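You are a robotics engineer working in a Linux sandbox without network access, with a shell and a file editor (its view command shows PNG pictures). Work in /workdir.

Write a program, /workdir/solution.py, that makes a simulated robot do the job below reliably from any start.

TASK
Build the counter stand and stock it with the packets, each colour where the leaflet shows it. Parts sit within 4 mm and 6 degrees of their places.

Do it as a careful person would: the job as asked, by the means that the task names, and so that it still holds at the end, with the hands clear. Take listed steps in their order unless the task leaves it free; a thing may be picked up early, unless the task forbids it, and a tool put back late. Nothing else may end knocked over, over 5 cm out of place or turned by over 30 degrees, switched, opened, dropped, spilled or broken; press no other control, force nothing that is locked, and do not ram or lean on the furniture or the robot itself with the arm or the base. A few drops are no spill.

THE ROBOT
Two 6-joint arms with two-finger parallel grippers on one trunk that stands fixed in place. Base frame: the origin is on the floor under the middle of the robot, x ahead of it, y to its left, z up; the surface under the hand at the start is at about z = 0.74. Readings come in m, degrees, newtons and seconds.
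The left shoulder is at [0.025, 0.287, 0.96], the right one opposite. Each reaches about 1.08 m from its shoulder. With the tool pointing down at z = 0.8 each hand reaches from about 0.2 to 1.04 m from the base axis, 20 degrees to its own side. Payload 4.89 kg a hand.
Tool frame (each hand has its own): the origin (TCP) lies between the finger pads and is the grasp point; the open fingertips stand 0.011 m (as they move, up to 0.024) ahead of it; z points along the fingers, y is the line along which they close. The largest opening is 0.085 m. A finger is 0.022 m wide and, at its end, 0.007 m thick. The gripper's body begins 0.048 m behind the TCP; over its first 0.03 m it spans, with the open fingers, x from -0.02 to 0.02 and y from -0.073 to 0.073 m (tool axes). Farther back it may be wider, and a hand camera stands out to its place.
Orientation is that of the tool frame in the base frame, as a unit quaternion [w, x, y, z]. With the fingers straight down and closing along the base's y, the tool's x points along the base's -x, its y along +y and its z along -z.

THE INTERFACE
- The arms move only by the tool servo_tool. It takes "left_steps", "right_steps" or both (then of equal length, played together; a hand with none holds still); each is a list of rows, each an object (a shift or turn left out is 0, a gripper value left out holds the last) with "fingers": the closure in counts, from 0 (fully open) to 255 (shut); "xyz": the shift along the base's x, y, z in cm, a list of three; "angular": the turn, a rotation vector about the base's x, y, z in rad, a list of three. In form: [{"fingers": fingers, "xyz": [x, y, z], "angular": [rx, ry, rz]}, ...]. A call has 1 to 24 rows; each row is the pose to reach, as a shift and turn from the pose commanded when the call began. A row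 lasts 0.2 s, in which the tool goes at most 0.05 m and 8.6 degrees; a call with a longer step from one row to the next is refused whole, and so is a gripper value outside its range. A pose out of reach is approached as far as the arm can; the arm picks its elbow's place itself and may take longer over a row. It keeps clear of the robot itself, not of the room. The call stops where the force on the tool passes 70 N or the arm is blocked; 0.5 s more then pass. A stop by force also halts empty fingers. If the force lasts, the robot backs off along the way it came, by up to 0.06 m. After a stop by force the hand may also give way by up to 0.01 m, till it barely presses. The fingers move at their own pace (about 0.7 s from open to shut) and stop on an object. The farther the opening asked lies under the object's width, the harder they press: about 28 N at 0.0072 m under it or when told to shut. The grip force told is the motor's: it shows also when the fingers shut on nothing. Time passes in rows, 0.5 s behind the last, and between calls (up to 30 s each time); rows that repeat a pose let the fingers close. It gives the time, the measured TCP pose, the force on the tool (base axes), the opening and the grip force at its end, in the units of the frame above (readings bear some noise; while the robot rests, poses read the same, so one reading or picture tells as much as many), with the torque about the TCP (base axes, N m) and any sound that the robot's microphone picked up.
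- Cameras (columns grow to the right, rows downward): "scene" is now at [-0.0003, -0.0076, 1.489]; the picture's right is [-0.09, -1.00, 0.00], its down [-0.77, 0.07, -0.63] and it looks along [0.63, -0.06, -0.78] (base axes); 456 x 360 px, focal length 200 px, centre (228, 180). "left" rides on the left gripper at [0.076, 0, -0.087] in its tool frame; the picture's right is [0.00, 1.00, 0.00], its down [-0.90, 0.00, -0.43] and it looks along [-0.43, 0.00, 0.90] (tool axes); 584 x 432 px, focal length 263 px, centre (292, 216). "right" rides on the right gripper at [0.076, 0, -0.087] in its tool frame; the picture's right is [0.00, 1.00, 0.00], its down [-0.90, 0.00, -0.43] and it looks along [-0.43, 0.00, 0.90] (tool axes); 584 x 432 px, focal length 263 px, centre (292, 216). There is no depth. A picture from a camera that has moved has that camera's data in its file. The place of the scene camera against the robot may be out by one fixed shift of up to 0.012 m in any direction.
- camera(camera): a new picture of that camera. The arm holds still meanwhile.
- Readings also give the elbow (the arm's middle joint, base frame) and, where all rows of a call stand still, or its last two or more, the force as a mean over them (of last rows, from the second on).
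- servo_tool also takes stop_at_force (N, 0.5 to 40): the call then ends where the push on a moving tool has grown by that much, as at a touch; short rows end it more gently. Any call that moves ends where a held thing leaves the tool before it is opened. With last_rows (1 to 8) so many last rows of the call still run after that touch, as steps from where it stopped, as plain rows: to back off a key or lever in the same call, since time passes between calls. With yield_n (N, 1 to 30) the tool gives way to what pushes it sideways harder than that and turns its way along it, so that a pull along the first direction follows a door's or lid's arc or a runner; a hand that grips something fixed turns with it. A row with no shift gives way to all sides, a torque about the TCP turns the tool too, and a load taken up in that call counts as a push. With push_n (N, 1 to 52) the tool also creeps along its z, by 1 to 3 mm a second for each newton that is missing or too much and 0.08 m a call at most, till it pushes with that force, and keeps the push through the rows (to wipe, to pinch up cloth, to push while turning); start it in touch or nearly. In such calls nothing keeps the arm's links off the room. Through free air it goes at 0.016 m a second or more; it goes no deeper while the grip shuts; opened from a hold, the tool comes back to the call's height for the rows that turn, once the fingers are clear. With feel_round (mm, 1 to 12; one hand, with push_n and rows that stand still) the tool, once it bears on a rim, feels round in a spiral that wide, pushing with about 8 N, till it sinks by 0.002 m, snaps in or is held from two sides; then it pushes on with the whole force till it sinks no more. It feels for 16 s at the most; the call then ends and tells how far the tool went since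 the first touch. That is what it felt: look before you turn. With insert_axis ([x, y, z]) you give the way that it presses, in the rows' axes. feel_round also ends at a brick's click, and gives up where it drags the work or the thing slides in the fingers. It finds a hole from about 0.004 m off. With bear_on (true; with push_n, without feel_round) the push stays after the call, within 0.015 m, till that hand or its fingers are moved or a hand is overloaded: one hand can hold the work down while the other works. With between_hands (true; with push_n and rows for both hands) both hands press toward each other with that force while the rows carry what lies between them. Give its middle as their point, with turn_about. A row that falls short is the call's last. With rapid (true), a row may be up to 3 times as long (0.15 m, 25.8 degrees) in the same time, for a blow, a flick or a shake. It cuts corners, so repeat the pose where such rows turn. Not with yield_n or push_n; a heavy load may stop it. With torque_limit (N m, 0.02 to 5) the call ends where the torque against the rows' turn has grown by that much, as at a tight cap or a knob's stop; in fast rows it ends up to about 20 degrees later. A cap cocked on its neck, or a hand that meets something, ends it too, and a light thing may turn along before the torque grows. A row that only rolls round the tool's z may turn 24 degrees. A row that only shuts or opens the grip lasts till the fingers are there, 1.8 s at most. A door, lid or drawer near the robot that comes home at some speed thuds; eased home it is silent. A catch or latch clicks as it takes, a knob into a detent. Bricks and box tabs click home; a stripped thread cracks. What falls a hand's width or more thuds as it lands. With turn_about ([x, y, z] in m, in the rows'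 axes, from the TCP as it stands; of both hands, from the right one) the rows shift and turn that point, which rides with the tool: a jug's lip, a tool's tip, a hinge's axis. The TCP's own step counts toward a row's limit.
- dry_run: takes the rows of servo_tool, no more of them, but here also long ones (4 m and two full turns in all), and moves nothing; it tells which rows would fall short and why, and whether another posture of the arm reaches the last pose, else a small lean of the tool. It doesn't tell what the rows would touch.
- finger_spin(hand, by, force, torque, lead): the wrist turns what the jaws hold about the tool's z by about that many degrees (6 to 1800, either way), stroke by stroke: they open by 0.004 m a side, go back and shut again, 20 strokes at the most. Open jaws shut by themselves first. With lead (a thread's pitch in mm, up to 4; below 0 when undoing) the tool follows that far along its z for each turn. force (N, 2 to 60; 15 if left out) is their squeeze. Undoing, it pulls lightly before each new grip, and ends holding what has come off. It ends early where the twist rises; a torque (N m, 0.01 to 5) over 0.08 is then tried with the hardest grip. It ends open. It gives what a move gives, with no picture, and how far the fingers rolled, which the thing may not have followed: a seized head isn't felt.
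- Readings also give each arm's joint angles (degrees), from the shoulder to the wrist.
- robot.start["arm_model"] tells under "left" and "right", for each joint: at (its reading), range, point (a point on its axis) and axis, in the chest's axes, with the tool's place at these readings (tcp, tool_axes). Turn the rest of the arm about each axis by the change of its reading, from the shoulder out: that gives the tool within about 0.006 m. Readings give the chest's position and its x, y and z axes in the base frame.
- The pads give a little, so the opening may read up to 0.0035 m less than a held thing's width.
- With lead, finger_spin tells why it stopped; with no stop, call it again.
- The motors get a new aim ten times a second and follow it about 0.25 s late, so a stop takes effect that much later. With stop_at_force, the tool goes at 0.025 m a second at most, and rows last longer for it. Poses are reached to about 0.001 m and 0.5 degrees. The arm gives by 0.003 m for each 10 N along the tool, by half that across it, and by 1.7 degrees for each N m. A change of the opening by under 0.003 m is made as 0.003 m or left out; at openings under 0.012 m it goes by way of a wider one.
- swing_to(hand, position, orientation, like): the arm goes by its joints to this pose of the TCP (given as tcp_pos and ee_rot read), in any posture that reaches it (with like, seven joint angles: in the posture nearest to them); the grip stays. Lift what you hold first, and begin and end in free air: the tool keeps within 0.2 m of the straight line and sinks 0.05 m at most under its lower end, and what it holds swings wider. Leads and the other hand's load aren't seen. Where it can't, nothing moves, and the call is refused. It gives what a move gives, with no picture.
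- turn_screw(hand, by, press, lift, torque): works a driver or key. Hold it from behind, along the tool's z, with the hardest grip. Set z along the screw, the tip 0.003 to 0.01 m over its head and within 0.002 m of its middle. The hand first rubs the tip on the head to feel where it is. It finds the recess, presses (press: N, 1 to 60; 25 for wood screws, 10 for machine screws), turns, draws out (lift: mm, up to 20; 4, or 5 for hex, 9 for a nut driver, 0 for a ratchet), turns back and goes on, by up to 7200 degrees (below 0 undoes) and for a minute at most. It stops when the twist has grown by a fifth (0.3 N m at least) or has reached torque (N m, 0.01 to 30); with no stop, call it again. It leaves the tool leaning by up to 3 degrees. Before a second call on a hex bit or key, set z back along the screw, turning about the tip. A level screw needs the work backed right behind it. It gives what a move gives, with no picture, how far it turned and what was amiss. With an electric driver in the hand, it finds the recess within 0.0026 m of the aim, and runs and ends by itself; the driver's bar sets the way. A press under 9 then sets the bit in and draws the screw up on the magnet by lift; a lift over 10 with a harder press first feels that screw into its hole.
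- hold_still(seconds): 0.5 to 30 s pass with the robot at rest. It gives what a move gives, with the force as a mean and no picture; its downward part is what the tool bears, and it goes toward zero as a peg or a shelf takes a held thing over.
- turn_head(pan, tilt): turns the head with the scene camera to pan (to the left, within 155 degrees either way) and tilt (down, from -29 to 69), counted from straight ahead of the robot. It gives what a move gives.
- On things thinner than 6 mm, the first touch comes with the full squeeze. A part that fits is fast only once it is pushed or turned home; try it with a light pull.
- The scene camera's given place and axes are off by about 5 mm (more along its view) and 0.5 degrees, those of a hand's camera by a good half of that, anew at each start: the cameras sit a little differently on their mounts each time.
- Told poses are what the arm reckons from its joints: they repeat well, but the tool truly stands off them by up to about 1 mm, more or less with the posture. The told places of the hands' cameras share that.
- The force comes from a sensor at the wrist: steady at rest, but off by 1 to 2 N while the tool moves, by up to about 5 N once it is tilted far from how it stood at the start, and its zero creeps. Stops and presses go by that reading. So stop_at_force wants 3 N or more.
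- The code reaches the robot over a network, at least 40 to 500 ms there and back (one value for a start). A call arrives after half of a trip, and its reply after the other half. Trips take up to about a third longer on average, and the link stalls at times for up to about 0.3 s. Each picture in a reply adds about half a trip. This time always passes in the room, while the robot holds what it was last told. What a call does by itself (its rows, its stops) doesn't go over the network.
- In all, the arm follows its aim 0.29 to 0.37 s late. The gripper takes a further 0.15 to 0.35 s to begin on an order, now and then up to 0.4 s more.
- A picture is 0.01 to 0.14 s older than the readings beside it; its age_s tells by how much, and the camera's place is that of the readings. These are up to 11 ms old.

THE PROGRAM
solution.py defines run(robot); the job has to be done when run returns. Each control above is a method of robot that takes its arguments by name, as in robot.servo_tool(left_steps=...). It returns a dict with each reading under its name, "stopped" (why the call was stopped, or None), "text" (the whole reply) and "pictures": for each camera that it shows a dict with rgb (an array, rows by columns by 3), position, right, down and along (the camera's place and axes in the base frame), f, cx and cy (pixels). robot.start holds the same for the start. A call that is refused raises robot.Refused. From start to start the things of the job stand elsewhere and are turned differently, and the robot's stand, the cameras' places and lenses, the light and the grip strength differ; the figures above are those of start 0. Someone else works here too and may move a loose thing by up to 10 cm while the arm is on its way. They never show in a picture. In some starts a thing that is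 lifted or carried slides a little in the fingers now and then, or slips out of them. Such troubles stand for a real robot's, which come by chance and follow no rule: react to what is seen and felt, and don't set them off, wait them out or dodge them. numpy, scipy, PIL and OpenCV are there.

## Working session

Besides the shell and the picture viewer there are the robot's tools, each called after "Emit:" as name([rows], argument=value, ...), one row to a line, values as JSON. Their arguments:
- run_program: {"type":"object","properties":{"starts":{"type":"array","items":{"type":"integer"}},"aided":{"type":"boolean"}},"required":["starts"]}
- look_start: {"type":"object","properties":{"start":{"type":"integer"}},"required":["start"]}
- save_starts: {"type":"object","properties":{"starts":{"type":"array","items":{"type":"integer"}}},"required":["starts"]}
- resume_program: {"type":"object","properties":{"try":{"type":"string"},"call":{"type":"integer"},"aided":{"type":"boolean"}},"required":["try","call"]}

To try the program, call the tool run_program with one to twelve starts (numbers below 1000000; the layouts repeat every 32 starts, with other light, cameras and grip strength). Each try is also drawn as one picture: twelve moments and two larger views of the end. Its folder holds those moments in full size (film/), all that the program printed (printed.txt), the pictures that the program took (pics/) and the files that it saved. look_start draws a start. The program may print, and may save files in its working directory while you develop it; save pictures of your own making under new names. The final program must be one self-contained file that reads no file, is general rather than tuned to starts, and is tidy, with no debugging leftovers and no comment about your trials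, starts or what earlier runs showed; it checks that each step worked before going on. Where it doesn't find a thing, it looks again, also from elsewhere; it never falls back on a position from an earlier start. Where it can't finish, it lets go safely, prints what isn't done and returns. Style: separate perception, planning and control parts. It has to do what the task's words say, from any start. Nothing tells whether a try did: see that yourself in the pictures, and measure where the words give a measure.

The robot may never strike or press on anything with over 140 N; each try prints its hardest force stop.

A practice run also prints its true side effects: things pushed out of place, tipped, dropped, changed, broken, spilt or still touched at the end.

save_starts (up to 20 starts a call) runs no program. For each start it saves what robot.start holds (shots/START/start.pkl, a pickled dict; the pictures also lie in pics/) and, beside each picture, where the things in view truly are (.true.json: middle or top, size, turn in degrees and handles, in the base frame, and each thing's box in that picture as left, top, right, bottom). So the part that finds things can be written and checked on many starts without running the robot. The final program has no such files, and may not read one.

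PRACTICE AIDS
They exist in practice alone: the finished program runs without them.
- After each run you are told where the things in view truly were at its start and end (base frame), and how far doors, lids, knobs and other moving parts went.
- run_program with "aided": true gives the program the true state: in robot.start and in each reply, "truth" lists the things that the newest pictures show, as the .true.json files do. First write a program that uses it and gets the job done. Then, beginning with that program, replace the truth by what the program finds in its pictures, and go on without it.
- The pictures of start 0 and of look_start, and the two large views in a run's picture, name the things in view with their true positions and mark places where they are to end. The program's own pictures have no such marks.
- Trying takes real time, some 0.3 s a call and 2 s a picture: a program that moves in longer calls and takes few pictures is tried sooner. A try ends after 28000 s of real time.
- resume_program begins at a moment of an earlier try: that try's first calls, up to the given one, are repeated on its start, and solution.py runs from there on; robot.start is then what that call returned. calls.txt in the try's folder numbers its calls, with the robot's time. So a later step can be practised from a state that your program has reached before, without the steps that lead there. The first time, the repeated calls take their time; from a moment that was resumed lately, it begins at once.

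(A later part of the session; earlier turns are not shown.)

```bash
cd /workdir; cat dev/p3_fit.py dev/p4_find.py
```

```text
# =====================================================================================
# The gripper's outline, in the tool frame.
# =====================================================================================

def tip_of(opening):
    """How far the fingertips stand ahead of the TCP at this opening."""
    return float(np.interp(opening, [0, 0.02, 0.04, 0.06, 0.085], [0.024, 0.0235, 0.0215, 0.018, 0.011]))


def gripper_hulls(opening):
    """Corners of convex pieces that cover what a hand's camera sees of its own gripper."""
    half, tip = opening / 2, tip_of(opening)
    hulls = [list(product((-0.02, 0.02), (-0.024, 0.024), (-0.07, -0.048)))]
    for side in (-1, 1):
        def corners(depth, across, along):
            return list(product((-depth, depth), side * np.array(across), along))
        end = corners(0.011, (half, half + 0.007), [tip])
        back = corners(0.011, (half, half + 0.013), [tip - 0.007])
        root = corners(0.011, (half, half + 0.013), [tip - 0.036])
        joint = corners(0.014, (half + 0.002, half + 0.032), (tip - 0.046, tip - 0.052))
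        links = (corners(0.019, (half, half + 0.012), [tip - 0.052]) + corners(0.019, (0.006, 0.02), [-0.076])
                 + corners(0.016, [0.064 + 0.12 * opening], [-0.06 - 0.33 * opening]))
        hulls += [end + back + root, root + joint, joint + links]
    return [np.array(corners) for corners in hulls]


def gripper_spheres(opening):
    """Rows of x, y, z and radius that fill the gripper and its camera."""
    half, tip = opening / 2 / MM, tip_of(opening) / MM
    knuckle, crank = np.array([half + 22, tip - 53]), np.array([56 + 0.12 * half, -63 - 0.52 * half])
    finger = [(x, half + 3.5, tip - 3.5, 3.5) for x in (-7.8, 0, 7.8)]
    finger += [(x, half + 6.5, tip - back, 6.5) for x in (-5, 5) for back in (13, 23, 33)]
    finger += [(x, *spot) for x in (-5, 5) for spot in ((half + 9, tip - 46, 9), (*knuckle, 12))]
    finger += [(0, *(knuckle + share * (crank - knuckle)), 17) for share in (0.5, 1)]
    finger += [(x, half / 2 + 10, tip / 2 - 62, 10) for x in (-10, 10)] + [(0, 12, -68, 20), (0, 22, -90, 24)]
    body = [(0, 0, z, 41) for z in (-130, -170, -210)]
    body += [(85, 0, -98, 24), (55, 0, -114, 12), (-43, 0, -96, 22), (-43, 0, -110, 22)]
    return np.concatenate([finger, np.array(finger) * [1, -1, 1, 1], body]) * MM


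# =====================================================================================
# Perception, first part: pictures, and fitting the parts' edges to them.
# =====================================================================================

MOUNT = shift(0.0763, 0, -0.0866) @ turn("y", -25.49) @ turn("z", 90)


class Camera:
    """A camera and how it truly sits against the place that the robot tells."""

    def __init__(self, name):
        self.name = name
        self.error = np.eye(4)


class View:
    """One picture. From a hand, it comes with both tools' poses, its own opening and the other arm."""

    def __init__(self, camera, picture, tools=None, opening=None, other_arm=()):
        self.camera, self.tools = camera, dict(tools or {})
        self.told = shift(*picture["position"])
        axes = np.array([picture["right"], picture["down"], picture["along"]]).T
        self.told[:3, :3] = Rotation.from_matrix(axes).as_matrix()
        self.focal, self.centre = picture["f"], np.array([picture["cx"], picture["cy"]]) - 0.5
        self.image = cv2.GaussianBlur(picture["rgb"].astype(np.float32), (0, 0), 0.6)
        self.free = np.ones(self.image.shape[:2], np.uint8)
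        self._tinted = {}
        if tools:
            tool = self.told @ inverse(MOUNT)
            tool[:3, 3] = tools[camera.name][:3, 3]
            self.tools[camera.name], self.told = tool, tool @ MOUNT
            self._mask_robot(tool, opening, other_arm)

    @property
    def pose(self):
        return self.told @ self.camera.error

    def pixels(self, local):
        return self.focal * local[..., :2] / np.maximum(local[..., 2:], 1e-3) + self.centre

    def project(self, points):
        return self.pixels(apply(inverse(self.pose), points))

    def sample(self, pixels):
        grid = np.asarray(pixels, np.float32)
        return cv2.remap(self.image, grid[..., 0], grid[..., 1], cv2.INTER_LINEAR)

    def tinted(self, tint):
        if tint not in self._tinted:
            self._tinted[tint] = tint(self.image).astype(np.float32)
        return self._tinted[tint]

    def flattened(self, image, frame, cells, step):
        """The image laid on a grid in the frame's x-y plane (rows along x), and where it shows."""
        plane = (inverse(self.pose) @ frame)[:3][:, [1, 0, 3]] * [step, step, 1]
        lens = np.array([[self.focal, 0, self.centre[0]], [0, self.focal, self.centre[1]], [0, 0, 1]])
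        flat, shown = (cv2.warpPerspective(picture, lens @ plane, (int(cells[1]), int(cells[0])),
                                           flags=cv2.INTER_LINEAR | cv2.WARP_INVERSE_MAP)
                       for picture in (image, self.free))
        depth = np.add.outer(plane[2, 1] * np.arange(cells[0]), plane[2, 0] * np.arange(cells[1]))
        return flat, (shown > 0) & (depth + plane[2, 2] > 0.03)

    def shows(self, pixels):
        columns, rows = np.round(np.clip(pixels, -9, 9999)).astype(int).T
        height, width = self.free.shape
        inside = (columns > 3) & (columns < width - 4) & (rows > 3) & (rows < height - 4)
        return inside & (self.free[rows.clip(0, height - 1), columns.clip(0, width - 1)] > 0)

    def _mask_robot(self, tool, opening, other_arm):
        for corners in gripper_hulls(opening):
            outline = cv2.convexHull(np.round(self.project(apply(tool, corners))).astype(np.int32))
            cv2.fillConvexPoly(self.free, outline, 0)
        for *centre, radius in other_arm:
            local = apply(inverse(self.pose), centre)
            if local[2] > 0.4 * np.linalg.norm(local):
                size = self.focal * radius * np.linalg.norm(local) / local[2] ** 2
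                cv2.circle(self.free, self.pixels(local).round().astype(int).tolist(), round(size), 0, -1)
        self.free = cv2.erode(self.free, np.ones((7, 7), np.uint8))


@dataclass(eq=False)
class Body:
    """A thing and its pose: in the robot's frame, on another body, or in the named hand's tool frame."""
    shape: Shape
    pose: np.ndarray
    parent: "Body" = None
    holder: str = None
    seen: int = 0
    matched: float = 0.0

    def pose_with(self, tools):
        if self.holder is not None:
            return tools[self.holder] @ self.pose
        return self.pose if self.parent is None else self.parent.pose @ self.pose

    @property
    def lying(self):
        """The pose in the robot's frame, of a body that isn't held."""
        return self.pose_with({})


def hidden(points, eye, bodies, tools):
    """Which points the bodies hide from the eye."""
    result = np.zeros(len(points), bool)
    for body in bodies if len(points) else ():
        to_body = inverse(body.pose_with(tools))
        start = apply(to_body, points)
        way = apply(to_body, eye) - start
        way = np.where(np.abs(way) < 1e-9, 1e-9, way)[:, None, :]
        low = (body.shape.blocks[:, 0] + 1e-4 - start[:, None, :]) / way
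        high = (body.shape.blocks[:, 1] - 1e-4 - start[:, None, :]) / way
        enter, leave = np.minimum(low, high).max(2), np.maximum(low, high).min(2)
        result |= ((leave > enter) & (leave > 0.002) & (enter < 1)).any(1)
    return result


@dataclass
class EdgeMatch:
    points: np.ndarray
    normals: np.ndarray
    targets: np.ndarray
    weights: np.ndarray


def visible_edges(body, view, others):
    """The body's edge samples in view: points, their pixels and the outward image normals."""
    pose = body.pose_with(view.tools)
    to_camera = inverse(view.pose) @ pose
    points, tangents, outward = body.shape.edges(inverse(to_camera)[:3, 3], pose[2, :3])
    local = apply(to_camera, points)
    pixels = view.pixels(local)
    along = view.pixels(apply(to_camera, points + MM * tangents)) - pixels
    away = view.pixels(apply(to_camera, points + MM * outward)) - pixels
    normals = unit(along[:, ::-1] * [1, -1])
    normals *= np.sign((normals * away).sum(1))[:, None]
    keep = (local[:, 2] > 0.03) & view.shows(pixels)
    keep &= np.linalg.norm(along, axis=1) > 0.25 * MM * view.focal / np.maximum(local[:, 2], 0.03)
    bodies = [body] + [other for other in others if other is not body]
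    keep[keep] = ~hidden(apply(pose, points[keep]), view.pose[:3, 3], bodies, view.tools)
    return points[keep], pixels[keep], normals[keep]


def edge_strength(shape, points, colours):
    """How strongly each row of colours, taken half a pixel apart, steps off the shape."""
    if shape.light is not None:
        profile = (colours * shape.light(points)[:, None, :]).sum(2)
        return profile[:, :-2] - profile[:, 2:]
    share = np.pad(shape.tint(colours), ((0, 0), (3, 3)), mode="edge")
    gate = share[:, :-8] * (1 if len(shape.rods) else 1 - share[:, 8:])
    gate = cv2.dilate(gate.astype(np.float32), np.ones((1, 5)))
    return 0.7 * np.linalg.norm(colours[:, :-2] - colours[:, 2:], axis=2) * gate


def match_edges(body, view, others, reach):
    """Looks across each edge sample, up to reach pixels, for the edge in the picture."""
    points, pixels, normals = visible_edges(body, view, others)
    if not len(points):
        return None
    offsets = np.arange(-reach - 1.5, reach + 1.51, 0.5)
    colours = view.sample(pixels[:, None, :] + offsets[None, :, None] * normals[:, None, :])
    fall = edge_strength(body.shape, points, colours)
    before, here, after = fall[:, :-2], fall[:, 1:-1], fall[:, 2:]
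    places = offsets[2:-2]
    merit = np.where((here >= before) & (here > after), here, 0) / (1 + (places / reach) ** 2)
    best = merit.argmax(1)
    rows = np.arange(len(points))
    a, b, c = before[rows, best], here[rows, best], after[rows, best]
    place = places[best] + 0.25 * (c - a) / np.maximum(2 * b - a - c, 1e-3)
    strength = np.where(merit[rows, best] > 0, b, 0)
    weights = np.clip((strength - 2.5) / 8.0, 0, 1)
    return EdgeMatch(points, normals, pixels + np.clip(place, -reach, reach)[:, None] * normals, weights)


def edge_errors(match, body, view):
    """Pixel errors across the edges, and how twists of the body, its parent and the camera change them."""
    to_camera = inverse(view.pose) @ body.pose_with(view.tools)
    local = apply(to_camera, match.points)
    errors = ((view.pixels(local) - match.targets) * match.normals).sum(1)
    depth = np.maximum(local[:, 2:], 0.01)
    slope = view.focal / depth * np.c_[match.normals, -(match.normals * local[:, :2]).sum(1) / depth[:, 0]]
    own = slope @ to_camera[:3, :3]
    above = own @ body.pose[:3, :3].T
    return errors, {body: np.c_[own, np.cross(match.points, own)],
                    body.parent: np.c_[above, np.cross(apply(body.pose, match.points), above)],
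                    view.camera: -np.c_[slope, np.cross(local, slope)]}


def sigmas(x=0.0, y=0.0, z=0.0, roll=0.0, pitch=0.0, yaw=0.0):
    """How far (mm, degrees) a pose may be from its guess, along and about its own axes."""
    return np.r_[np.array([x, y, z]) * MM, np.radians([roll, pitch, yaw])]


ROUGH = sigmas(2.5, 2.5, 2.5, 0.4, 0.4, 0.4)
STEADY = sigmas(0.4, 0.4, 0.4, 0.08, 0.08, 0.08)


def fit(freedoms, views, others=(), reaches=(7, 5, 3, 2, 2), cameras=(), sway=STEADY, anchor=None):
    """Fits the poses of bodies, and the errors of cameras, to the edges in the views.

    freedoms maps each body to its sigmas; sway is how far the told pose of each view but the
    anchor may be out. Each body is left with the count of its samples in view and the share
    of them that met an edge.
    """
    bodies = list(freedoms)
    everything = bodies + [other for other in others if other not in freedoms]
    column = {thing: slice(6 * i, 6 * i + 6) for i, thing in enumerate(bodies + list(cameras) + list(views))}
    prior = np.concatenate([freedoms[body] for body in bodies] + [sigmas(3, 3, 3, 0.5, 0.5, 0.5)] * len(cameras)
                           + [sway * (view is not anchor) for view in views])
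    stiffness = 1 / np.maximum(prior, 1e-8) ** 2
    start = {body: body.pose for body in bodies} | {camera: camera.error for camera in cameras}
    told = {view: view.told for view in views}
    state = np.zeros(len(prior))
    for reach in reaches:
        matches = [(body, view, match_edges(body, view, everything, reach)) for view in views for body in bodies]
        for _ in range(3):
            normal, slope = np.diag(stiffness), stiffness * state
            tally = {body: np.zeros(2) for body in bodies}
            for body, view, match in (entry for entry in matches if entry[2] is not None):
                errors, changes = edge_errors(match, body, view)
                changes[view] = changes[view.camera]
                things = [thing for thing in changes if thing in column]
                places = np.r_[tuple(column[thing] for thing in things)]
                rows = np.hstack([changes[thing] for thing in things])
                weights = match.weights / (1 + (errors / (0.25 * reach)) ** 2)
                normal[np.ix_(places, places)] += rows.T @ (rows * weights[:, None])
                slope[places] += rows.T @ (errors * weights)
                tally[body] += len(errors), ((np.abs(errors) < 1.2) & (match.weights > 0.15)).sum()
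            state = state - np.linalg.solve(normal, slope)
            for body in bodies:
                body.pose = start[body] @ twist(state[column[body]])
            for camera in cameras:
                camera.error = start[camera] @ twist(state[column[camera]])
            for view in views:
                view.told = told[view] @ twist(state[column[view]])
    for view in views:
        view.fitted, view.told = view.told, told[view]
    for body in bodies:
        body.seen, body.matched = int(tally[body][0]), tally[body][1] / max(tally[body][0], 1)


# =====================================================================================
# Perception, second part: finding the table and the parts.
# =====================================================================================

TABLE_SIZE = np.array([0.8, 1.2])
CELL = 0.002
LAYER = 0.006


def find_table(view):
    """The near right corner of the table top, or None."""
    corner, step = np.array([0.1, -1.1]), 0.005
    share, shown = view.flattened(view.tinted(TABLE_GREEN), shift(*corner, TABLE), (260, 420), step)
    mask = cv2.morphologyEx(((share > 0.4) & shown).astype(np.uint8), cv2.MORPH_OPEN, np.ones((3, 3)))
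    _, labels, stats, _ = cv2.connectedComponentsWithStats(mask)
    areas = stats[:, cv2.CC_STAT_AREA] * (np.arange(len(stats)) > 0)
    if areas.max() * step ** 2 < 0.1:
        return None
    return corner + step * np.percentile(np.argwhere(areas[labels] > 0.12 * areas.max()), 0.3, axis=0)


def around(point, radius):
    """A square area, as its lowest and highest x and y."""
    return np.array([point[:2] - radius, point[:2] + radius])


def occupancy(views, tint, corner, cells):
    """For a level grid, how much the views agree that each point has the tint."""
    flats = [view.flattened(view.tinted(tint), shift(*corner), cells, CELL) for view in views]
    share, shown = (np.array(column) for column in zip(*flats))
    count = shown.sum(0)
    mean = (share * shown).sum(0) / np.maximum(count, 1)
    least = np.where(shown, share, 1).min(0)
    sure = np.minimum(0.4 + 0.3 * count, 1) if len(views) > 1 else 1
    return np.where(count > 0, sure * (mean + least) / 2, 0.3).astype(np.float32)


def template(shape, rest):
    """Points well inside the resting shape, and points just around it."""
    core = np.concatenate([lattice(*(np.array([low, high]) + np.minimum((high - low) / 2, 0.005) * [[1], [-1]]), 0.01)
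                           for low, high in shape.blocks])
    halo = lattice(shape.bounds[0] - 0.01, shape.bounds[1] + 0.01, 0.007)
    halo = apply(rest, halo[~within(halo, shape.blocks, 0.007) & within(halo, shape.blocks, 0.013)])
    core = apply(rest, core)
    halo = halo[(halo[:, 2] > core[:, 2].min() - 0.004) & (halo[:, 2] < core[:, 2].max() + 0.015)]
    draw = np.random.default_rng(0)
    far = np.linalg.norm(halo[:, :2] - core[:, :2].mean(0), axis=1) ** 4
    return core[draw.permutation(len(core))[:90]], halo[draw.choice(len(halo), 90, p=far / far.sum())]


def candidates(shape, views, rests, area, count):
    """The poses, resting in one of the given ways within the area, that the colours suit best."""
    pad = int(np.linalg.norm(np.abs(shape.bounds).max(0) + 0.02) / CELL)
    spots = np.ceil((area[1] - area[0]) / CELL).astype(int)
    stride = 1 if shape is POST else 2
    layers, found = {}, []

    def layer(index):
        if index not in layers:
            layers[index] = occupancy(views, shape.tint, (*(area[0] - pad * CELL), TABLE + index * LAYER),
                                      spots + 2 * pad)
        return layers[index]

    def mean_at(points):
        cells = np.round((points - TABLE * UP) / [CELL, CELL, LAYER]).astype(int) + [pad, pad, 0]
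        return sum(layer(k)[i:i + spots[0]:stride, j:j + spots[1]:stride] for i, j, k in cells) / len(cells)

    for rest in rests:
        core, halo = template(shape, rest)
        yaws = np.arange(0, max(shape.period if lean_of(rest) < 5 else 360, 1), 4)
        scores = np.array([mean_at(apply(turn("z", yaw), core)) - 0.8 * mean_at(apply(turn("z", yaw), halo))
                           for yaw in yaws])
        peaks = (scores == maximum_filter(scores, (7, 9, 9), mode=("wrap", "nearest", "nearest"))) & (scores > 0.15)
        found += [(scores[k, i, j], upright(*(area[0] + CELL * stride * np.array([i, j])), 0, yaws[k]) @ rest)
                  for k, i, j in np.argwhere(peaks)]
    return sorted(found, key=lambda entry: -entry[0])[:count]


def overlap(a, b):
    """The share of one body that lies in or right at the other."""
    return within(apply(inverse(b.lying) @ a.lying, a.shape.skin), b.shape.blocks, 0.002).mean()


def find_parts(shape, views, rests, area, count, known=(), fixtures=()):
    """Up to count bodies of the shape, other than the known ones, that the views bear out."""
    tried = []
    for score, pose in candidates(shape, views, rests, area, 4 + 3 * count):
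        body = Body(shape, pose)
        if all(overlap(body, other) < 0.5 for other in known):
            fit({body: sigmas(5, 5, 2, 1, 1, 4 if shape.period else 0)}, views, [*known, *fixtures], sway=ROUGH)
            tried.append((body.matched + score, body))
    found = []
    for merit, body in sorted(tried, key=lambda entry: -entry[0]):
        if merit > (1.3 if shape is POST else 0.95) and body.seen > 40 and all(overlap(body, other) < 0.15 for other in found + list(known)):
            body.merit = merit
            found.append(body)
    return found[:count]
```

```bash
cd /workdir; cat dev/p5_kin.py dev/p6_plan.py dev/p7_hand.py
```

```text
# =====================================================================================
# Planning, first part: what the arms reach.
# =====================================================================================

@dataclass
class Posture:
    slack: float
    roll: float
    bend: float
    joints: np.ndarray


class Arm:
    """The elbow-up posture of one arm for a tool pose, in closed form."""

    def __init__(self, model, chest):
        points, axes = np.array(model["point"]), np.array(model["axis"])
        across = axes[1]
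        self.shoulder = np.array(chest) + points[0]
        self.offset = (points[6] - points[0]) @ across
        self.upper, self.fore = (np.linalg.norm(np.cross(points[j] - points[i], across))
                                 for i, j in ((1, 3), (3, 4)))
        self.wrist = abs((points[6] - points[5]) @ axes[5])
        self.hand = abs((np.array(model["tcp"]) - points[5]) @ axes[6])

    def posture(self, tool):
        """Slack is how much farther the arm could stretch; joints run from the elbow out."""
        along = tool[:3, 2]
        centre = tool[:3, 3] - self.hand * along
        reach = centre - self.shoulder
        heading = np.arctan2(reach[1], reach[0]) - np.arcsin(
            self.offset / max(np.hypot(*reach[:2]), abs(self.offset)))
        across = np.array([-np.sin(heading), np.cos(heading), 0.0])
        outward = unit(np.cross(along, across))
        knuckle = centre - self.wrist * outward
        forearm_end = knuckle - self.offset * across
        span = forearm_end - self.shoulder
        length = np.linalg.norm(span)
        part = np.clip((length ** 2 + self.upper ** 2 - self.fore ** 2) / (2 * length), 0, self.upper)
        elbow = (self.shoulder + part * unit(span)
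                 + np.sqrt(self.upper ** 2 - part ** 2) * unit(np.cross(span, across)))
        roll = np.degrees(np.arctan2(np.cross(across, tool[:3, 1]) @ along, across @ tool[:3, 1]))
        return Posture(self.upper + self.fore - length, roll, np.degrees(np.arcsin(along @ across)),
                       np.array([elbow, forearm_end, knuckle, centre]))

    def reaches(self, tool, slack=0.012):
        posture = self.posture(tool)
        return slack < posture.slack < 0.56 and abs(posture.roll) < 168 and abs(posture.bend) < 62

    def line(self, start, end, shares):
        """Poses along a straight way, turning the way round that the wrist allows."""
        spin = Rotation.from_matrix(end[:3, :3] @ start[:3, :3].T).as_rotvec()

        def along(steps):
            poses = np.tile(np.eye(4), (len(steps), 1, 1))
            poses[:, :3, 3] = start[:3, 3] + np.outer(steps, end[:3, 3] - start[:3, 3])
            poses[:, :3, :3] = Rotation.from_rotvec(np.outer(steps, spin)).as_matrix() @ start[:3, :3]
            return poses

        if np.linalg.norm(spin) > 0.2:
            rolls = [self.posture(pose).roll for pose in along(np.linspace(0, 1, 7))]
            if np.abs(np.diff(rolls)).max() > 180:
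                spin = spin - 2 * np.pi * unit(spin)
        return along(shares(np.linalg.norm(end[:3, 3] - start[:3, 3]), np.degrees(np.linalg.norm(spin))))

    def spheres(self, tool, opening):
        """Rows of x, y, z and radius that fill the gripper, the wrist and the forearm."""
        elbow, end, knuckle, centre = self.posture(tool).joints
        links = [(*(elbow + share * (end - elbow)), 0.052) for share in (0.2, 0.4, 0.6, 0.8)]
        links += [(*point, 0.06) for point in (end, (end + knuckle) / 2, knuckle, (knuckle + centre) / 2, centre)]
        gripper = gripper_spheres(opening)
        return np.concatenate([np.c_[apply(tool, gripper[:, :3]), gripper[:, 3]], links, [(*elbow, 0.075)]])


# =====================================================================================
# Planning, second part: free space, routes, viewpoints and grips.
# =====================================================================================

class Space:
    """Boxes and spheres to keep clear of."""

    def __init__(self, bodies, tools=None, spheres=()):
        self.bodies, self.tools = list(bodies), tools
        self.spheres = np.reshape(spheres, (-1, 4))
        frames = [inverse(body.pose_with(tools) @ shift(*corners.mean(0)))
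                  for body in bodies for corners in body.shape.blocks]
        self.turns = np.array([frame[:3, :3] for frame in frames]).reshape(-1, 3).T
        self.shifts = np.array([frame[:3, 3] for frame in frames])
        self.halves = np.concatenate([np.diff(body.shape.blocks, axis=1)[:, 0] / 2 for body in bodies])

    def clearance(self, spheres):
        """The least gap that the spheres leave; to the other arm, 15 mm of it don't count."""
        local = (spheres[:, :3] @ self.turns).reshape(len(spheres), -1, 3) + self.shifts
        beyond = np.abs(local) - self.halves
        distances = np.linalg.norm(np.maximum(beyond, 0), axis=2) + np.minimum(beyond.max(2), 0)
        between = cdist(spheres[:, :3], self.spheres[:, :3]) - self.spheres[:, 3] - 0.015
        return float((np.c_[distances, between] - spheres[:, 3:]).min())

    def in_sight(self, points, eye):
        """The share of the points that nothing hides from the eye."""
        rays = unit(eye - points)
        offsets = self.spheres[None, :, :3] - points[:, None, :]
        ahead = np.clip((offsets * rays[:, None, :]).sum(2), 0, np.linalg.norm(eye - points, axis=1)[:, None])
        behind_arm = np.linalg.norm(offsets - ahead[..., None] * rays[:, None, :], axis=2) < self.spheres[:, 3]
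        return 1 - (behind_arm.any(1) | hidden(points, eye, self.bodies, self.tools)).mean()


@dataclass
class Mover:
    """An arm, with the opening of its gripper and the body that it holds."""
    arm: Arm
    opening: float
    load: Body = None

    def spheres(self, tool):
        spheres = self.arm.spheres(tool, self.opening)
        if self.load is None:
            return spheres
        skin = apply(tool @ self.load.pose, self.load.shape.skin)
        return np.concatenate([spheres, np.c_[skin, np.zeros(len(skin))]])

    def passes(self, space, poses, margin):
        """Whether the straight ways between the poses are within reach and clear by the margin."""
        def shares(distance, angle):
            count = int(max(distance / 0.02, angle / 8)) + 1
            return np.arange(1, count + 1) / count

        tools = [tool for start, end in zip(poses, poses[1:]) for tool in self.arm.line(start, end, shares)]
        tools = tools[len(tools) // 2::3] + tools
        return all(self.arm.reaches(tool, 0.006) and space.clearance(self.spheres(tool)) > margin for tool in tools)

    def route(self, space, start, goal):
        """Poses that lead to the goal by the lowest clear way, or None."""
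        margin = min([0.018] + [space.clearance(self.spheres(tool)) - 0.002 for tool in (start, goal)])
        if self.passes(space, [start, goal], margin):
            return [goal]

        def raised(tool, height, back):
            toward = unit((self.arm.shoulder - tool[:3, 3]) * [1, 1, 0])
            return moved(tool, *(back * toward + max(height - tool[2, 3], 0) * UP))

        lowest = min(start[2, 3], goal[2, 3])
        options = product(np.arange(lowest + 0.025, 1.17, 0.025), (0, 0.06, 0.14), (0, 0.06, 0.14))
        for height, first, second in sorted(options, key=lambda o: o[0] + o[1] + o[2]):
            poses = [start, raised(start, height, first), raised(goal, height, second), goal]
            if all(self.arm.reaches(tool, 0.006) for tool in poses[1:]) and self.passes(space, poses, margin):
                return [pose for before, pose in zip(poses, poses[1:]) if max(gap(before, pose)) > 1e-4]
        return None


def sighting(target, distance, heading, slant):
    """The tool pose whose camera sees the target, clear of the fingers, along a ray slanted off the vertical."""
    tool = turn("z", heading) @ turn("y", 17 - slant) @ DOWN
    ray = (turn("z", heading) @ turn("y", -slant))[:3, :3] @ -UP
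    tool[:3, 3] = np.asarray(target) - distance * ray - tool[:3, :3] @ MOUNT[:3, 3]
    return tool


def viewpoints(mover, space, points, distance, heading, slant, period=360):
    """Clear tool poses from which the points are seen, those most like the wished one first."""
    target, options = points.mean(0), []
    for turned, slanted, scale in product(range(-165, 181, 15), (0, -10, 10, -20, 20, -30), (1, 1.25, 0.8)):
        cost = abs(wrap(turned - heading, period)) + 1.5 * abs(slanted) + 60 * abs(scale - 1) + 0.05 * abs(turned)
        options.append((cost, turned, slant + slanted, distance * scale))
    put_off = []
    for _, turned, slanted, away in sorted(options)[:260]:
        tool = sighting(target, away, turned, slanted)
        if slanted < 70 and mover.arm.reaches(tool) and space.clearance(mover.spheres(tool)) > 0.02:
            if space.in_sight(points, (tool @ MOUNT)[:3, 3]) > 0.7:
                yield tool
            else:
                put_off.append(tool)
    yield from put_off


@dataclass
class Grasp:
    """The tool's pose in a part's frame, the part's width there and the opening to come and go with."""
    tool: np.ndarray
    width: float
    opening: float
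    cost: float


def pinch(pads, heading, tilt, width, opening, cost=0.0):
    """A grasp from above with the pads' middle at a point (mm), tilted about the closing axis."""
    tool = shift(*np.array(pads) * MM) @ turn("z", heading) @ turn("y", -tilt) @ DOWN
    tool = tool @ shift(z=0.019 - tip_of(width * MM))
    return Grasp(tool, width * MM, opening * MM, cost + abs(tilt) * (1.0 if tilt > 0 else 1.5))


GRASPS = {
    SIDE: [pinch((x, 0, z), heading, tilt, 6, 28, abs(x - 15) + 1.5 * (z - 62))
           for x, z, heading, tilt in product((15, 30), (62, 68, 74), (0, 180), (0, 12, 24, 36, 45, -15, -30))],
    SHELF: [pinch((0, y, 21.5 + 0.15 * abs(tilt)), heading, tilt, 74, 85, abs(y))
            for y, heading, tilt in product((0, -25, 25), (90, -90), (0, 15, -15))]
    + [pinch((0, y, 24 + 0.15 * abs(tilt)), heading, tilt, 4, 26, 40)
       for y, heading, tilt in product((-35, 35), (0, 180), (0, 15, 25))],
    POST: [pinch((0, 0, z), heading, tilt, 12, 32, z - 100)
           for z, heading, tilt in product((100, 110), range(0, 360, 30), (0, 15, 30, 42, 54))],
    HEADER: [pinch((0, y, 43), heading, tilt, 14, 36, 0.7 * abs(y))
             for y, heading, tilt in product((0, -30, 30, -55, 55), (90, -90), (0, 15, 30, 42, -15, -30, -42))],
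}


@dataclass
class Move:
    """How one arm takes a body and in which of its like poses it leaves it."""
    arm: Arm
    grasp: Grasp
    seat: np.ndarray


def headroom(body, tool, opening):
    """How far the open fingers must rise to stand clear above the body."""
    spheres = gripper_spheres(opening)
    lowest = (apply(tool, spheres[:, :3])[:, 2] - spheres[:, 3]).min()
    return apply(body.lying, body.shape.skin)[:, 2].max() + 0.02 - lowest


def moves(arms, body, grasps, seats, lift, space):
    """The ways of bringing the body to one of the seats that are within reach and clear, best first.

    The space holds everything but the body itself.
    """
    def strain(arm, tool, rise):
        if not (arm.reaches(tool) and arm.reaches(moved(tool, z=rise))):
            return np.inf
        posture = arm.posture(tool)
        return 600 * max(0.07 - posture.slack, 0) + 0.4 * max(abs(posture.roll) - 100, 0)

    def gap_left(arm, tool, opening, rise):
        return min(space.clearance(arm.spheres(moved(tool, z=z), opening)) for z in (0, rise / 3, 2 * rise / 3, rise))

    options = []
    for arm, grasp in product(arms, grasps):
        take = body.lying @ grasp.tool
        rise = headroom(body, take, grasp.opening)
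        cost = grasp.cost + strain(arm, take, rise)
        for seat in seats if cost < np.inf and take[2, 2] < 0 else ():
            put = seat @ grasp.tool
            total = cost + strain(arm, put, max(rise, lift)) + 0.1 * gap(take, put)[1]
            if total < np.inf:
                options.append((total, take, put, rise, Move(arm, grasp, seat)))
    tight = []
    for _, take, put, rise, move in sorted(options, key=lambda option: option[0]):
        left = min(gap_left(move.arm, tool, move.grasp.opening, rise) for tool in (take, put))
        if left > 0.002:
            yield move
        elif left > 0:
            tight.append(move)
    yield from tight


# =====================================================================================
# Control, first part: the hands.
# =====================================================================================

class Setback(Exception):
    """A step did not work out."""


class Slipped(Setback):
    """What the hand held has left it."""


def counts_for(opening):
    return int(np.clip(round(255 * (1 - opening / 0.085)), 0, 255))


class Hand:
    """One arm with its gripper and camera."""

    def __init__(self, robot, name, readings):
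        self.robot, self.name, self.readings = robot, name, readings
        self.side = 1 if name == "left" else -1
        self.arm = Arm(readings["arm_model"][name], readings["chest position"])
        self.camera = Camera(name)
        self.aim = self.pose
        self.load, self.grip_width = None, None

    @property
    def pose(self):
        w, x, y, z = self.readings[self.name + "_ee_rot"]
        pose = shift(*self.readings[self.name + "_tcp_pos"])
        pose[:3, :3] = Rotation.from_quat([x, y, z, w]).as_matrix()
        return pose

    @property
    def opening(self):
        return self.readings[self.name + "_width"]

    @property
    def force(self):
        return np.array(self.readings[self.name + "_force"])

    def play(self, poses, fingers=None, **options):
        """Runs one row for each pose; tells why the call stopped, or None."""
        rows = []
        for pose in poses:
            spin = Rotation.from_matrix(pose[:3, :3] @ self.aim[:3, :3].T).as_rotvec()
            rows.append({"xyz": (100 * (pose[:3, 3] - self.aim[:3, 3])).tolist(), "angular": spin.tolist()})
            if fingers is not None:
                rows[-1]["fingers"] = fingers
        reply = self.robot.servo_tool(**{self.name + "_steps": rows}, **options)
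        self.readings.update(reply)
        distance, angle = gap(self.pose, poses[-1])
        self.aim = self.pose if reply["stopped"] or distance > 0.02 or angle > 5 else poses[-1]
        if self.load is not None and self.opening < self.grip_width - 0.003:
            raise Slipped(f"the {self.load.shape.name} slipped out of the {self.name} hand")
        return reply["stopped"]

    def way(self, targets, pace):
        """Row poses through the targets, easing out of and into each."""
        def shares(distance, angle):
            count = max(1, int(np.ceil(1.25 * max(distance / pace, angle / 8.0))))
            steps = np.arange(1, count + 1) / count
            return steps - 0.22 * np.sin(2 * np.pi * steps) / (2 * np.pi)

        starts = [self.aim] + list(targets[:-1])
        return [pose for start, end in zip(starts, targets) for pose in self.arm.line(start, end, shares)]

    def go(self, *targets, pace=0.045, fingers=None):
        """Moves through free air, and makes sure that the hand arrives."""
        poses = self.way(targets, pace) + [targets[-1]]
        for part in np.array_split(np.array(poses), int(np.ceil(len(poses) / 22))):
            stopped = self.play(part, fingers)
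            if stopped:
                raise Setback(f"the {self.name} hand {stopped}")
        distance, angle = gap(self.pose, targets[-1])
        if distance > 0.004 or angle > 2:
            self.aim = self.pose
            raise Setback(f"the {self.name} hand fell short by {distance / MM:.0f} mm")

    def feel_down(self, goal, heights, force):
        """Lowers the tool through these heights over the goal; tells whether it met that force."""
        poses = np.array([moved(goal, z=height) for height in heights])
        return any(self.play(part, stop_at_force=force) for part in np.array_split(poses, (len(poses) + 23) // 24))

    def set_opening(self, opening):
        self.play([self.aim], counts_for(opening))
```

```bash
cd /workdir; cat dev/p8_crew.py dev/p9_job.py dev/dbg.py dev/e6.py
```

```text
# =====================================================================================
# Control, second part: both hands among the things on the table.
# =====================================================================================

OPEN = 0.085


class Scene:
    """What is known of the things on the table."""

    def __init__(self):
        self.corner, self.base = None, None
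        self.fixtures, self.loose, self.mounted = [], [], {}

    @property
    def area(self):
        return np.array([self.corner + 0.03, self.corner + TABLE_SIZE - 0.03])

    def things(self, *but):
        return [body for body in (self.base, *self.mounted.values(), *self.loose)
                if body is not None and body not in but]

    def bodies(self, *but):
        return self.things(*but) + self.fixtures

    def stand(self):
        """The base and what is mounted on it, with how far each may be from where it was last seen."""
        play = {SIDE: sigmas(0.3, 0.3, 0.2, 0.7, 0.1, 0.2), SHELF: sigmas(0.4, 0.4, 0.3, 0.1, 0.2, 0.2),
                POST: sigmas(0.3, 0.3, 0.3, 0.7, 0.7), HEADER: sigmas(1, 1, 0.3, 0.1, 0.7, 0.4)}
        return {self.base: sigmas(2, 2, 1, 0.15, 0.15, 0.5)} | {b: play[b.shape] for b in self.mounted.values()}


class Crew:
    """Moves the hands without touching anything, and looks with them."""

    def __init__(self, robot, scene):
        self.robot, self.scene = robot, scene
        readings = dict(robot.start)
        self.hands = [Hand(robot, name, readings) for name in ("left", "right")]

    def other(self, hand):
        return self.hands[hand is self.hands[0]]

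    def hand_of(self, arm):
        return next(hand for hand in self.hands if hand.arm is arm)

    def nearest(self, point):
        """The hands, the one whose shoulder is nearer to the point first."""
        return sorted(self.hands, key=lambda hand: np.linalg.norm(hand.arm.shoulder - point))

    @property
    def tools(self):
        return {hand.name: hand.pose for hand in self.hands}

    def space(self, hand, alone=False):
        """What the hand has to keep clear of; alone, as if the other arm weren't there."""
        other = self.other(hand)
        arm = () if alone else other.arm.spheres(other.pose, other.opening)
        return Space(self.scene.bodies(hand.load), self.tools, arm)

    def try_travel(self, hand, goal, opening=None):
        mover, space = Mover(hand.arm, opening or hand.opening, hand.load), self.space(hand)
        if space.clearance(mover.spheres(goal)) < 0.002:
            return False
        route = mover.route(space, hand.aim, goal)
        if route is not None:
            hand.go(*route, fingers=opening and counts_for(opening))
        return route is not None

    def travel(self, hand, goal, opening=None):
        """Brings the hand to the goal, sending the other one aside if it is in the way."""
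        if self.try_travel(hand, goal, opening):
            return
        self.park(self.other(hand))
        if not self.try_travel(hand, goal, opening):
            self.park(hand)
            if not self.try_travel(hand, goal, opening):
                raise Setback(f"no clear way for the {hand.name} hand")

    def park(self, hand):
        y = 0.56 if hand.side > 0 else max(-0.52, self.scene.corner[1] + 0.24)
        for x, z in ((0.44, 1.04), (0.5, 1.1)):
            if self.try_travel(hand, shift(x, y, z) @ DOWN):
                return

    def look(self, hand):
        other = self.other(hand)
        picture = self.robot.camera(camera=hand.name)["pictures"][hand.name]
        return View(hand.camera, picture, self.tools, hand.opening, other.arm.spheres(other.pose, other.opening))

    def face(self, hand, points, distance, heading, slant, period=360):
        """Brings the empty hand's camera to see the points about as wished; tells whether it could."""
        options = viewpoints(Mover(hand.arm, OPEN), self.space(hand), points, distance, heading, slant, period)
        return any(self.try_travel(hand, tool, OPEN) for tool in islice(options, 5))

    def inspect(self, hand, points, distance, wishes):
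        """Pictures of the points, one for each wished heading and slant, with the other hand aside."""
        other = self.other(hand)
        if np.linalg.norm((other.pose[:3, 3] - points.mean(0))[:2]) < distance + 0.2:
            self.park(other)
        return [self.look(hand) for wish in wishes if self.face(hand, points, distance, *wish)]


# =====================================================================================
# The job, first part: getting to know the table.
# =====================================================================================

LOOKOUTS = [(1, 0.37, 1.02), (-1, 0.48, 0.52), (-1, 0.35, 0.33), (1, 0.48, 0.82)]
MORE_LOOKOUTS = [(-1, 0.22, 0.36), (1, 0.22, 0.9), (1, 0.25, 0.66), (1, 0.5, 1.08), (-1, 0.5, 0.3), (-1, 0.3, 0.6)]
STANDING = {BASE: [shift(z=TABLE)]} | {shape: [shift(z=TRAY_FLOOR)] for shape in (SIDE, SHELF, POST, HEADER)}


class Survey:
    """Finds the table, the base and the parts, and learns how the hands' cameras sit."""

    def __init__(self, crew):
        self.crew, self.scene = crew, crew.scene
        self.views, self.spare = [], list(MORE_LOOKOUTS)

    def carry_out(self):
        scene = self.scene
        scene.corner = self.table_corner()
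        room = Body(ROOM, shift(*scene.corner, TABLE))
        scene.fixtures = [room, Body(UNKNOWN, room.pose)]
        self.views = [self.look_out(*lookout) for lookout in LOOKOUTS]
        scene.base, = self.find(BASE, 1)
        self.calibrate()
        parts = {}
        for shape, count in ((SHELF, 2), (SIDE, 2), (HEADER, 1), (POST, 2)):
            parts[shape] = sorted(self.find(shape, count), key=lambda body: body.pose[1, 3])
            scene.loose += parts[shape]
        header, = parts[HEADER]
        header.pose = header.pose @ turn("z", 0 if abs(yaw_of(header.pose)) < 90 else 180)
        fit({body: sigmas(2, 2, 0.3, 0.3, 0.3, 1.5) for body in scene.loose}, self.views, [scene.base])

        def below(body):
            return upright(*body.pose[:2, 3], TABLE, yaw_of(body.pose))

        scene.fixtures = [room, Body(CLOTH, scene.base.pose), Body(PACKET_TRAY, below(header) @ shift(-0.13)),
                          Body(PARTS_TRAY, below(parts[SIDE][0]) @ shift(0.058, -0.082)),
                          Body(LEAFLET, shift(*header.pose[:2, 3], TABLE) @ shift(0.035, -0.04) @ turn("y", 26))]
        scene.fixtures += [Body(HOLDERS[body.shape], moved(below(body), z=TRAY_FLOOR - TABLE))
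                           for body in scene.loose if body.shape in HOLDERS]

    def table_corner(self):
        robot, camera = self.crew.robot, Camera("scene")
        corner = find_table(View(camera, robot.start["pictures"]["scene"]))
        for tilt in (55, 45):
            if corner is None:
                robot.turn_head(pan=0, tilt=tilt)
                corner = find_table(View(camera, robot.camera(camera="scene")["pictures"]["scene"]))
        if corner is None:
            raise Setback("the table was not found")
        return corner

    def look_out(self, side, x, y):
        hand = self.crew.hands[side < 0]
        self.crew.travel(hand, shift(min(self.scene.corner[0] + x, 0.72), self.scene.corner[1] + y, 1.07) @ DOWN, OPEN)
        return self.crew.look(hand)

    def find(self, shape, count):
        while True:
            found = find_parts(shape, self.views, STANDING[shape], self.scene.area, count, self.scene.things())
            if len(found) == count:
                return found
            if not self.spare:
                raise Setback(f"a {shape.name} was not found")
            self.views.append(self.look_out(*self.spare.pop(0)))

    def calibrate(self):
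        base = self.scene.base
        middle = apply(base.pose, [[0, 0, 0.015]])
        for hand in self.crew.hands:
            wishes = [(hand.side * heading, slant) for heading, slant in ((45, 10), (-35, 45), (-110, 20))]
            self.views += self.crew.inspect(hand, middle, 0.32, wishes)
        fit({base: sigmas(5, 5, 0.7, 0.1, 0.1, 1)}, self.views, reaches=(8, 6, 5, 4, 3, 3, 2),
            cameras=[hand.camera for hand in self.crew.hands])
        if base.matched < 0.6:
            raise Setback("the pictures of the base don't agree")


# =====================================================================================
# The job, second part: building the stand.
# =====================================================================================

def play_in_grip(body):
    """The sigmas of a held body: it may slide along the pads and turn about the closing axis."""
    closing = np.abs(body.pose[1, :3]) > 0.7
    return sigmas(*np.where(closing, 0.6, 5), *np.where(closing, 5, 0.6))


class Builder:
    """Takes the parts and seats them."""

    def __init__(self, crew):
        self.crew, self.scene = crew, crew.scene

    def mount(self, place):
        body, move = self.choose(place)
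        hand = self.crew.hand_of(move.arm)
        self.take(hand, body, move.grasp)
        seat = inverse(self.scene.base.pose) @ move.seat
        self.seat(hand, place, seat)
        self.leave(hand, place, move.grasp)

    def choose(self, place):
        seats = [self.scene.base.pose @ seat for seat in place.seats()]
        for body in (body for body in self.scene.loose if body.shape is place.shape):
            space = Space(self.scene.bodies(body))
            for move in moves([hand.arm for hand in self.crew.hands], body, GRASPS[body.shape], seats,
                              place.depth + 0.02, space):
                return body, move
        raise Setback(f"no way to bring the {place.name} to its place")

    def take(self, hand, body, grasp):
        tool = body.pose @ grasp.tool
        self.crew.travel(hand, moved(tool, z=headroom(body, tool, grasp.opening)), grasp.opening)
        fit({body: sigmas(2, 2, 0.5, 0.7, 0.7, 1 if body.shape.period else 0)}, [self.crew.look(hand)],
            self.scene.bodies())
        if body.matched < 0.5:
            raise Setback(f"the {body.shape.name} is not where it was")
        tool = body.pose @ grasp.tool
        rise = hand.aim[2, 3] - tool[2, 3]
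        hand.go(moved(tool, z=rise))
        if hand.feel_down(tool, [*np.linspace(rise, 0, int(rise / 0.005) + 2)[1:], 0], 6):
            raise Setback(f"the fingers met something at the {body.shape.name}")
        hand.set_opening(0)
        if abs(hand.opening - grasp.width) > 0.003:
            raise Setback(f"the fingers missed the {body.shape.name}")
        body.pose, body.holder = inverse(grasp.tool), hand.name
        hand.load, hand.grip_width = body, hand.opening
        hand.go(moved(tool, z=0.04), pace=0.012)

    def target(self, place, seat):
        """Where the part is to sit, given how the parts that carry it truly stand."""
        if place.supports:
            pins = [np.array([place.pose[0, 3], support.pose[1, 3], place.pose[2, 3] + place.depth])
                    for support in place.supports]
            right, left = (apply(self.scene.mounted[support].pose @ inverse(self.nominal(support)), pin)
                           for support, pin in zip(place.supports, pins))
            offset = (right + left - sum(pins)) / 2
            seat = moved(seat, *offset[:2]) @ turn("z", np.degrees(np.arctan2(right[0] - left[0], left[1] - right[1])))
        return self.scene.base.pose @ seat

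    def nominal(self, place):
        """The like pose of the place that the mounted part is nearest to."""
        return min(place.seats(), key=lambda seat: gap(seat, self.scene.mounted[place].pose)[1])

    def measure(self, hand, watching):
        """Fits the held part and the stand to what the hand, and the other one if it is watching, see."""
        own = self.crew.look(hand)
        views = [own] + [self.crew.look(self.crew.other(hand))] * watching
        fit({hand.load: play_in_grip(hand.load)} | self.scene.stand(), views, self.scene.bodies(),
            reaches=(9, 7, 5, 3, 2, 2), sway=sigmas(1.2, 1.2, 1.2, 0.2, 0.2, 0.2), anchor=own)

    def seat(self, hand, place, seat):
        body, hover = hand.load, place.depth + 0.009

        def goal():
            return self.target(place, seat) @ inverse(body.pose)

        self.crew.travel(hand, moved(goal(), z=hover + 0.011))
        hand.go(moved(goal(), z=hover), pace=0.01)
        skin = apply(hand.pose @ body.pose, body.shape.skin)
        closing = np.degrees(np.arctan2(hand.pose[1, 1], hand.pose[0, 1]))
        watching = self.crew.face(self.crew.other(hand), skin[skin[:, 2] < np.median(skin[:, 2])][::3],
                                  0.27, closing, 55, 180)
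        for _ in range(4):
            self.measure(hand, watching)
            distance, angle = gap(hand.pose @ body.pose, moved(goal(), z=hover) @ body.pose)
            hand.go(moved(goal(), z=hover), pace=0.005)
            if distance < 0.0012 and angle < 0.5:
                break
        self.insert(hand, place, goal(), hover)

    def insert(self, hand, place, goal, hover):
        heights = [*np.arange(hover, place.depth + 0.003, -0.0025), *(place.depth + np.arange(2, -4, -1) * MM),
                   *np.arange(place.depth - 0.005, -0.004, -0.002)]
        hand.feel_down(goal, heights, 4)
        left = hand.pose[2, 3] - goal[2, 3]
        if left > place.depth - 0.0015:
            raise Setback(f"the {place.name} missed its seat")
        hand.feel_down(goal, np.arange(left, -0.012, -0.0015), 22)
        if hand.pose[2, 3] - goal[2, 3] > 0.002:
            raise Setback(f"the {place.name} did not go home")

    def leave(self, hand, place, grasp):
        body, base = hand.load, self.scene.base
        body.pose, body.holder, body.parent = inverse(base.pose) @ hand.pose @ body.pose, None, base
        hand.load = None
        self.scene.loose.remove(body)
        self.scene.mounted[place] = body
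        hand.set_opening(grasp.opening)
        hand.go(moved(hand.aim, z=headroom(body, hand.aim, grasp.opening)), pace=0.02)
        views = [self.crew.look(each) for each in (hand, self.crew.other(hand))]
        fit(self.scene.stand() | {body: sigmas(1, 1, 1.5, 1, 1, 1 if body.shape.period else 0)}, views,
            self.scene.bodies(), sway=sigmas(1.2, 1.2, 1.2, 0.2, 0.2, 0.2), anchor=views[0])


# ---- development hooks
import pickle as _pk, time as _time, traceback as _tb
np.set_printoptions(precision=2,suppress=True,linewidth=200)
_n=[0]; _calls=[0]; _logf=open('log.txt','w'); _rd={}
def log(*a): print('%6.1f #%d'%(_rd.get('t',0),_calls[0]),*a,file=_logf,flush=True)
def mmdeg(T):
    v=untwist(T); return np.r_[v[:3]*1000,np.degrees(v[3:])]
def xyzy(T): return '(%.1f %.1f %.1f yaw %.1f lean %.1f)'%(*(T[:3,3]*1000),yaw_of(T if T[2,2]>-0.01 else T@DOWN),lean_of(T if T[2,2]>-0.01 else T@DOWN))
class _Robot:
    def __init__(s,r):
        s.r=r; s.start=dict(r.start); s.last=None
        if 'arm_model' not in s.start: s.start['arm_model']=_AM
    def __getattr__(s,k):
        f=getattr(s.r,k)
        def g(**kw):
            _calls[0]+=1; s.last=f(**kw)
            if 't' in s.last: _rd['t']=s.last['t']
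            return s.last
        return g
_ci=Crew.__init__
def _ci2(self,robot,scene): _ci(self,_Robot(robot),scene)
Crew.__init__=_ci2
def _bodies(scene):
    L=scene.bodies()
    names={id(b):k.name for k,b in scene.mounted.items()}
    return [dict(shape=[k for k,v in globals().items() if v is b.shape and k.isupper()] or [b.shape.blocks],pose=b.pose,parent=b.parent is not None,holder=b.holder,place=names.get(id(b)),colour=getattr(b,'colour',None)) for b in L]
_look=Crew.look
def _look2(self,hand):
    v=_look(self,hand); r=self.robot.last; o=self.other(hand)
    p=dict(r['pictures'][hand.name])
    _pk.dump(dict(p=p,name=hand.name,tools=self.tools,opening=hand.opening,other=o.arm.spheres(o.pose,o.opening),error=hand.camera.error,truth=r.get('truth'),t=_rd.get('t'),bodies=_bodies(self.scene),corner=self.scene.corner),open('v%03d_%s.pkl'%(_n[0],hand.name),'wb'))
    v.number=_n[0]; v.truth=r.get('truth'); log('   view',_n[0],hand.name); _n[0]+=1
    return v
Crew.look=_look2
_play=Hand.play
def _play2(h,poses,fingers=None,**o):
    try: return _play(h,poses,fingers,**o)
    finally:
        extra=[l for l in h.readings['text'].split('\n') if not l.startswith(('t:','left_','right_','chest','head','left joints','right joints','truth'))]
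        d=(h.pose[:3,3]-poses[-1][:3,3])*1000
        log(' ',h.name[0].upper(),len(poses),'f',fingers,o or '',xyzy(h.pose),'d',d,'F',h.force,*(['M',h.readings[h.name+'_ft_torque']] if o else []),'w %.1f'%(h.opening*1000),'g',h.readings[h.name+'_finger_force'],*extra)
Hand.play=_play2
_fit=fit; _quiet=[0]
def fit(fr,views,*a,**k):
    before={b:b.pose for b in fr}; t=_time.process_time(); _fit(fr,views,*a,**k)
    if _quiet[0]: return
    log('   fit',[getattr(v,'number','?') for v in views],'%.1fs'%(_time.process_time()-t),*[(c.name,mmdeg(c.error)) for c in k.get('cameras',())])
    for b in fr: log('      ',b.shape.name,b.holder or '',xyzy(b.pose),'by',mmdeg(inverse(before[b])@b.pose),'seen',b.seen,'m %.2f'%b.matched)
_fp=find_parts
def find_parts(shape,views,*a,**k):
    _quiet[0]+=1; t=_time.process_time()
    try: F=_fp(shape,views,*a,**k)
    finally: _quiet[0]-=1
    log('   find',shape.name,[getattr(v,'number','?') for v in views],'%.1fs'%(_time.process_time()-t),[(xyzy(b.pose),round(b.matched,2),round(float(b.merit),2)) for b in F]); return F
def _trace(cls,*names):
    for n in names:
        def w(f,n):
            def g(*a,**k):
                log(n.upper(),*[getattr(x,'name',None) or getattr(getattr(x,'shape',None),'name','') for x in a[1:]])
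                try: return f(*a,**k)
                except Exception as e: log('  !!',n,repr(e)); raise
            return g
        setattr(cls,n,w(getattr(cls,n),n))
for _c in ('Survey','Builder','Stocker','Handling'):
    if _c in globals(): _trace(globals()[_c],*[n for n,f in vars(globals()[_c]).items() if callable(f) and not isinstance(f,staticmethod) and n[0]!='_' and n not in ('target','nominal')])
_trace(Crew,'park')
_AM={'left': {'at': [14.87, 7.41, 0.0, 99.16, 106.62, 89.96, 14.88], 'range': [[-170.0, 170.0], [-95.0, 112.0], [0.0, 0.0], [2.0, 164.0], [-66.0, 273.0], [-170.0, 170.0], [-175.0, 175.0]], 'point': [[0.06, 0.42, 0.0], [0.0246, 0.2866, 0.0], [0.0246, 0.2866, 0.0], [0.1112, 0.3992, 0.4215], [0.4743, 0.3027, 0.3097], [0.4417, 0.18, 0.3097], [0.5385, 0.1542, 0.2098]], 'axis': [[0.0, 0.0, -1.0], [0.2566, 0.9665, 0.0], [0.0, 0.0, 0.0], [0.2566, 0.9665, 0.0], [-0.2566, -0.9665, 0.0], [0.9665, -0.2566, 0.001], [-0.0008, 0.0009, 1.0]], 'slides': [False, False, False, False, False, False, False], 'tcp': [0.5386, 0.1541, 0.0677], 'tool_axes': [[-1.0, -0.0001, -0.0008], [-0.0001, 1.0, -0.0009], [0.0008, -0.0009, -1.0]]}, 'right': {'at': [-13.54, 0.81, 0.0, 98.01, 98.82, 89.99, -13.55], 'range': [[-170.0, 170.0], [-95.0, 112.0], [0.0, 0.0], [2.0, 164.0], [-66.0, 273.0], [-170.0, 170.0], [-175.0, 175.0]], 'point': [[0.06, -0.42, 0.0], [0.0923, -0.2858, 0.0], [0.0923, -0.2858, 0.0], [0.0675, -0.4146, 0.425], [0.4441, -0.5053, 0.3648], [0.4738, -0.3818, 0.3648], [0.571, -0.4052, 0.2648]], 'axis': [[0.0, 0.0, 1.0], [0.2341, 0.9722, 0.0], [0.0, 0.0, 0.0], [0.2341, 0.9722, 0.0], [-0.2341, -0.9722, 0.0], [-0.9722, 0.2341, 0.0], [0.0, 0.0002, -1.0]], 'slides': [False, False, False, False, False, False, False], 'tcp': [0.571, -0.4051, 0.1228], 'tool_axes': [[-1.0, -0.0002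, 0.0], [-0.0002, 1.0, 0.0002], [0.0, 0.0002, -1.0]]}}
def run(robot):
    scene=Scene(); crew=Crew(robot,scene)
    try:
        Survey(crew).carry_out()
        b=Builder(crew)
        for place in ASSEMBLY:
            b.mount(place); print(place.name,xyzy(scene.mounted[place].pose))
    except Setback as e:
        print('SETBACK',e)
        for h in crew.hands: crew.look(h)
```

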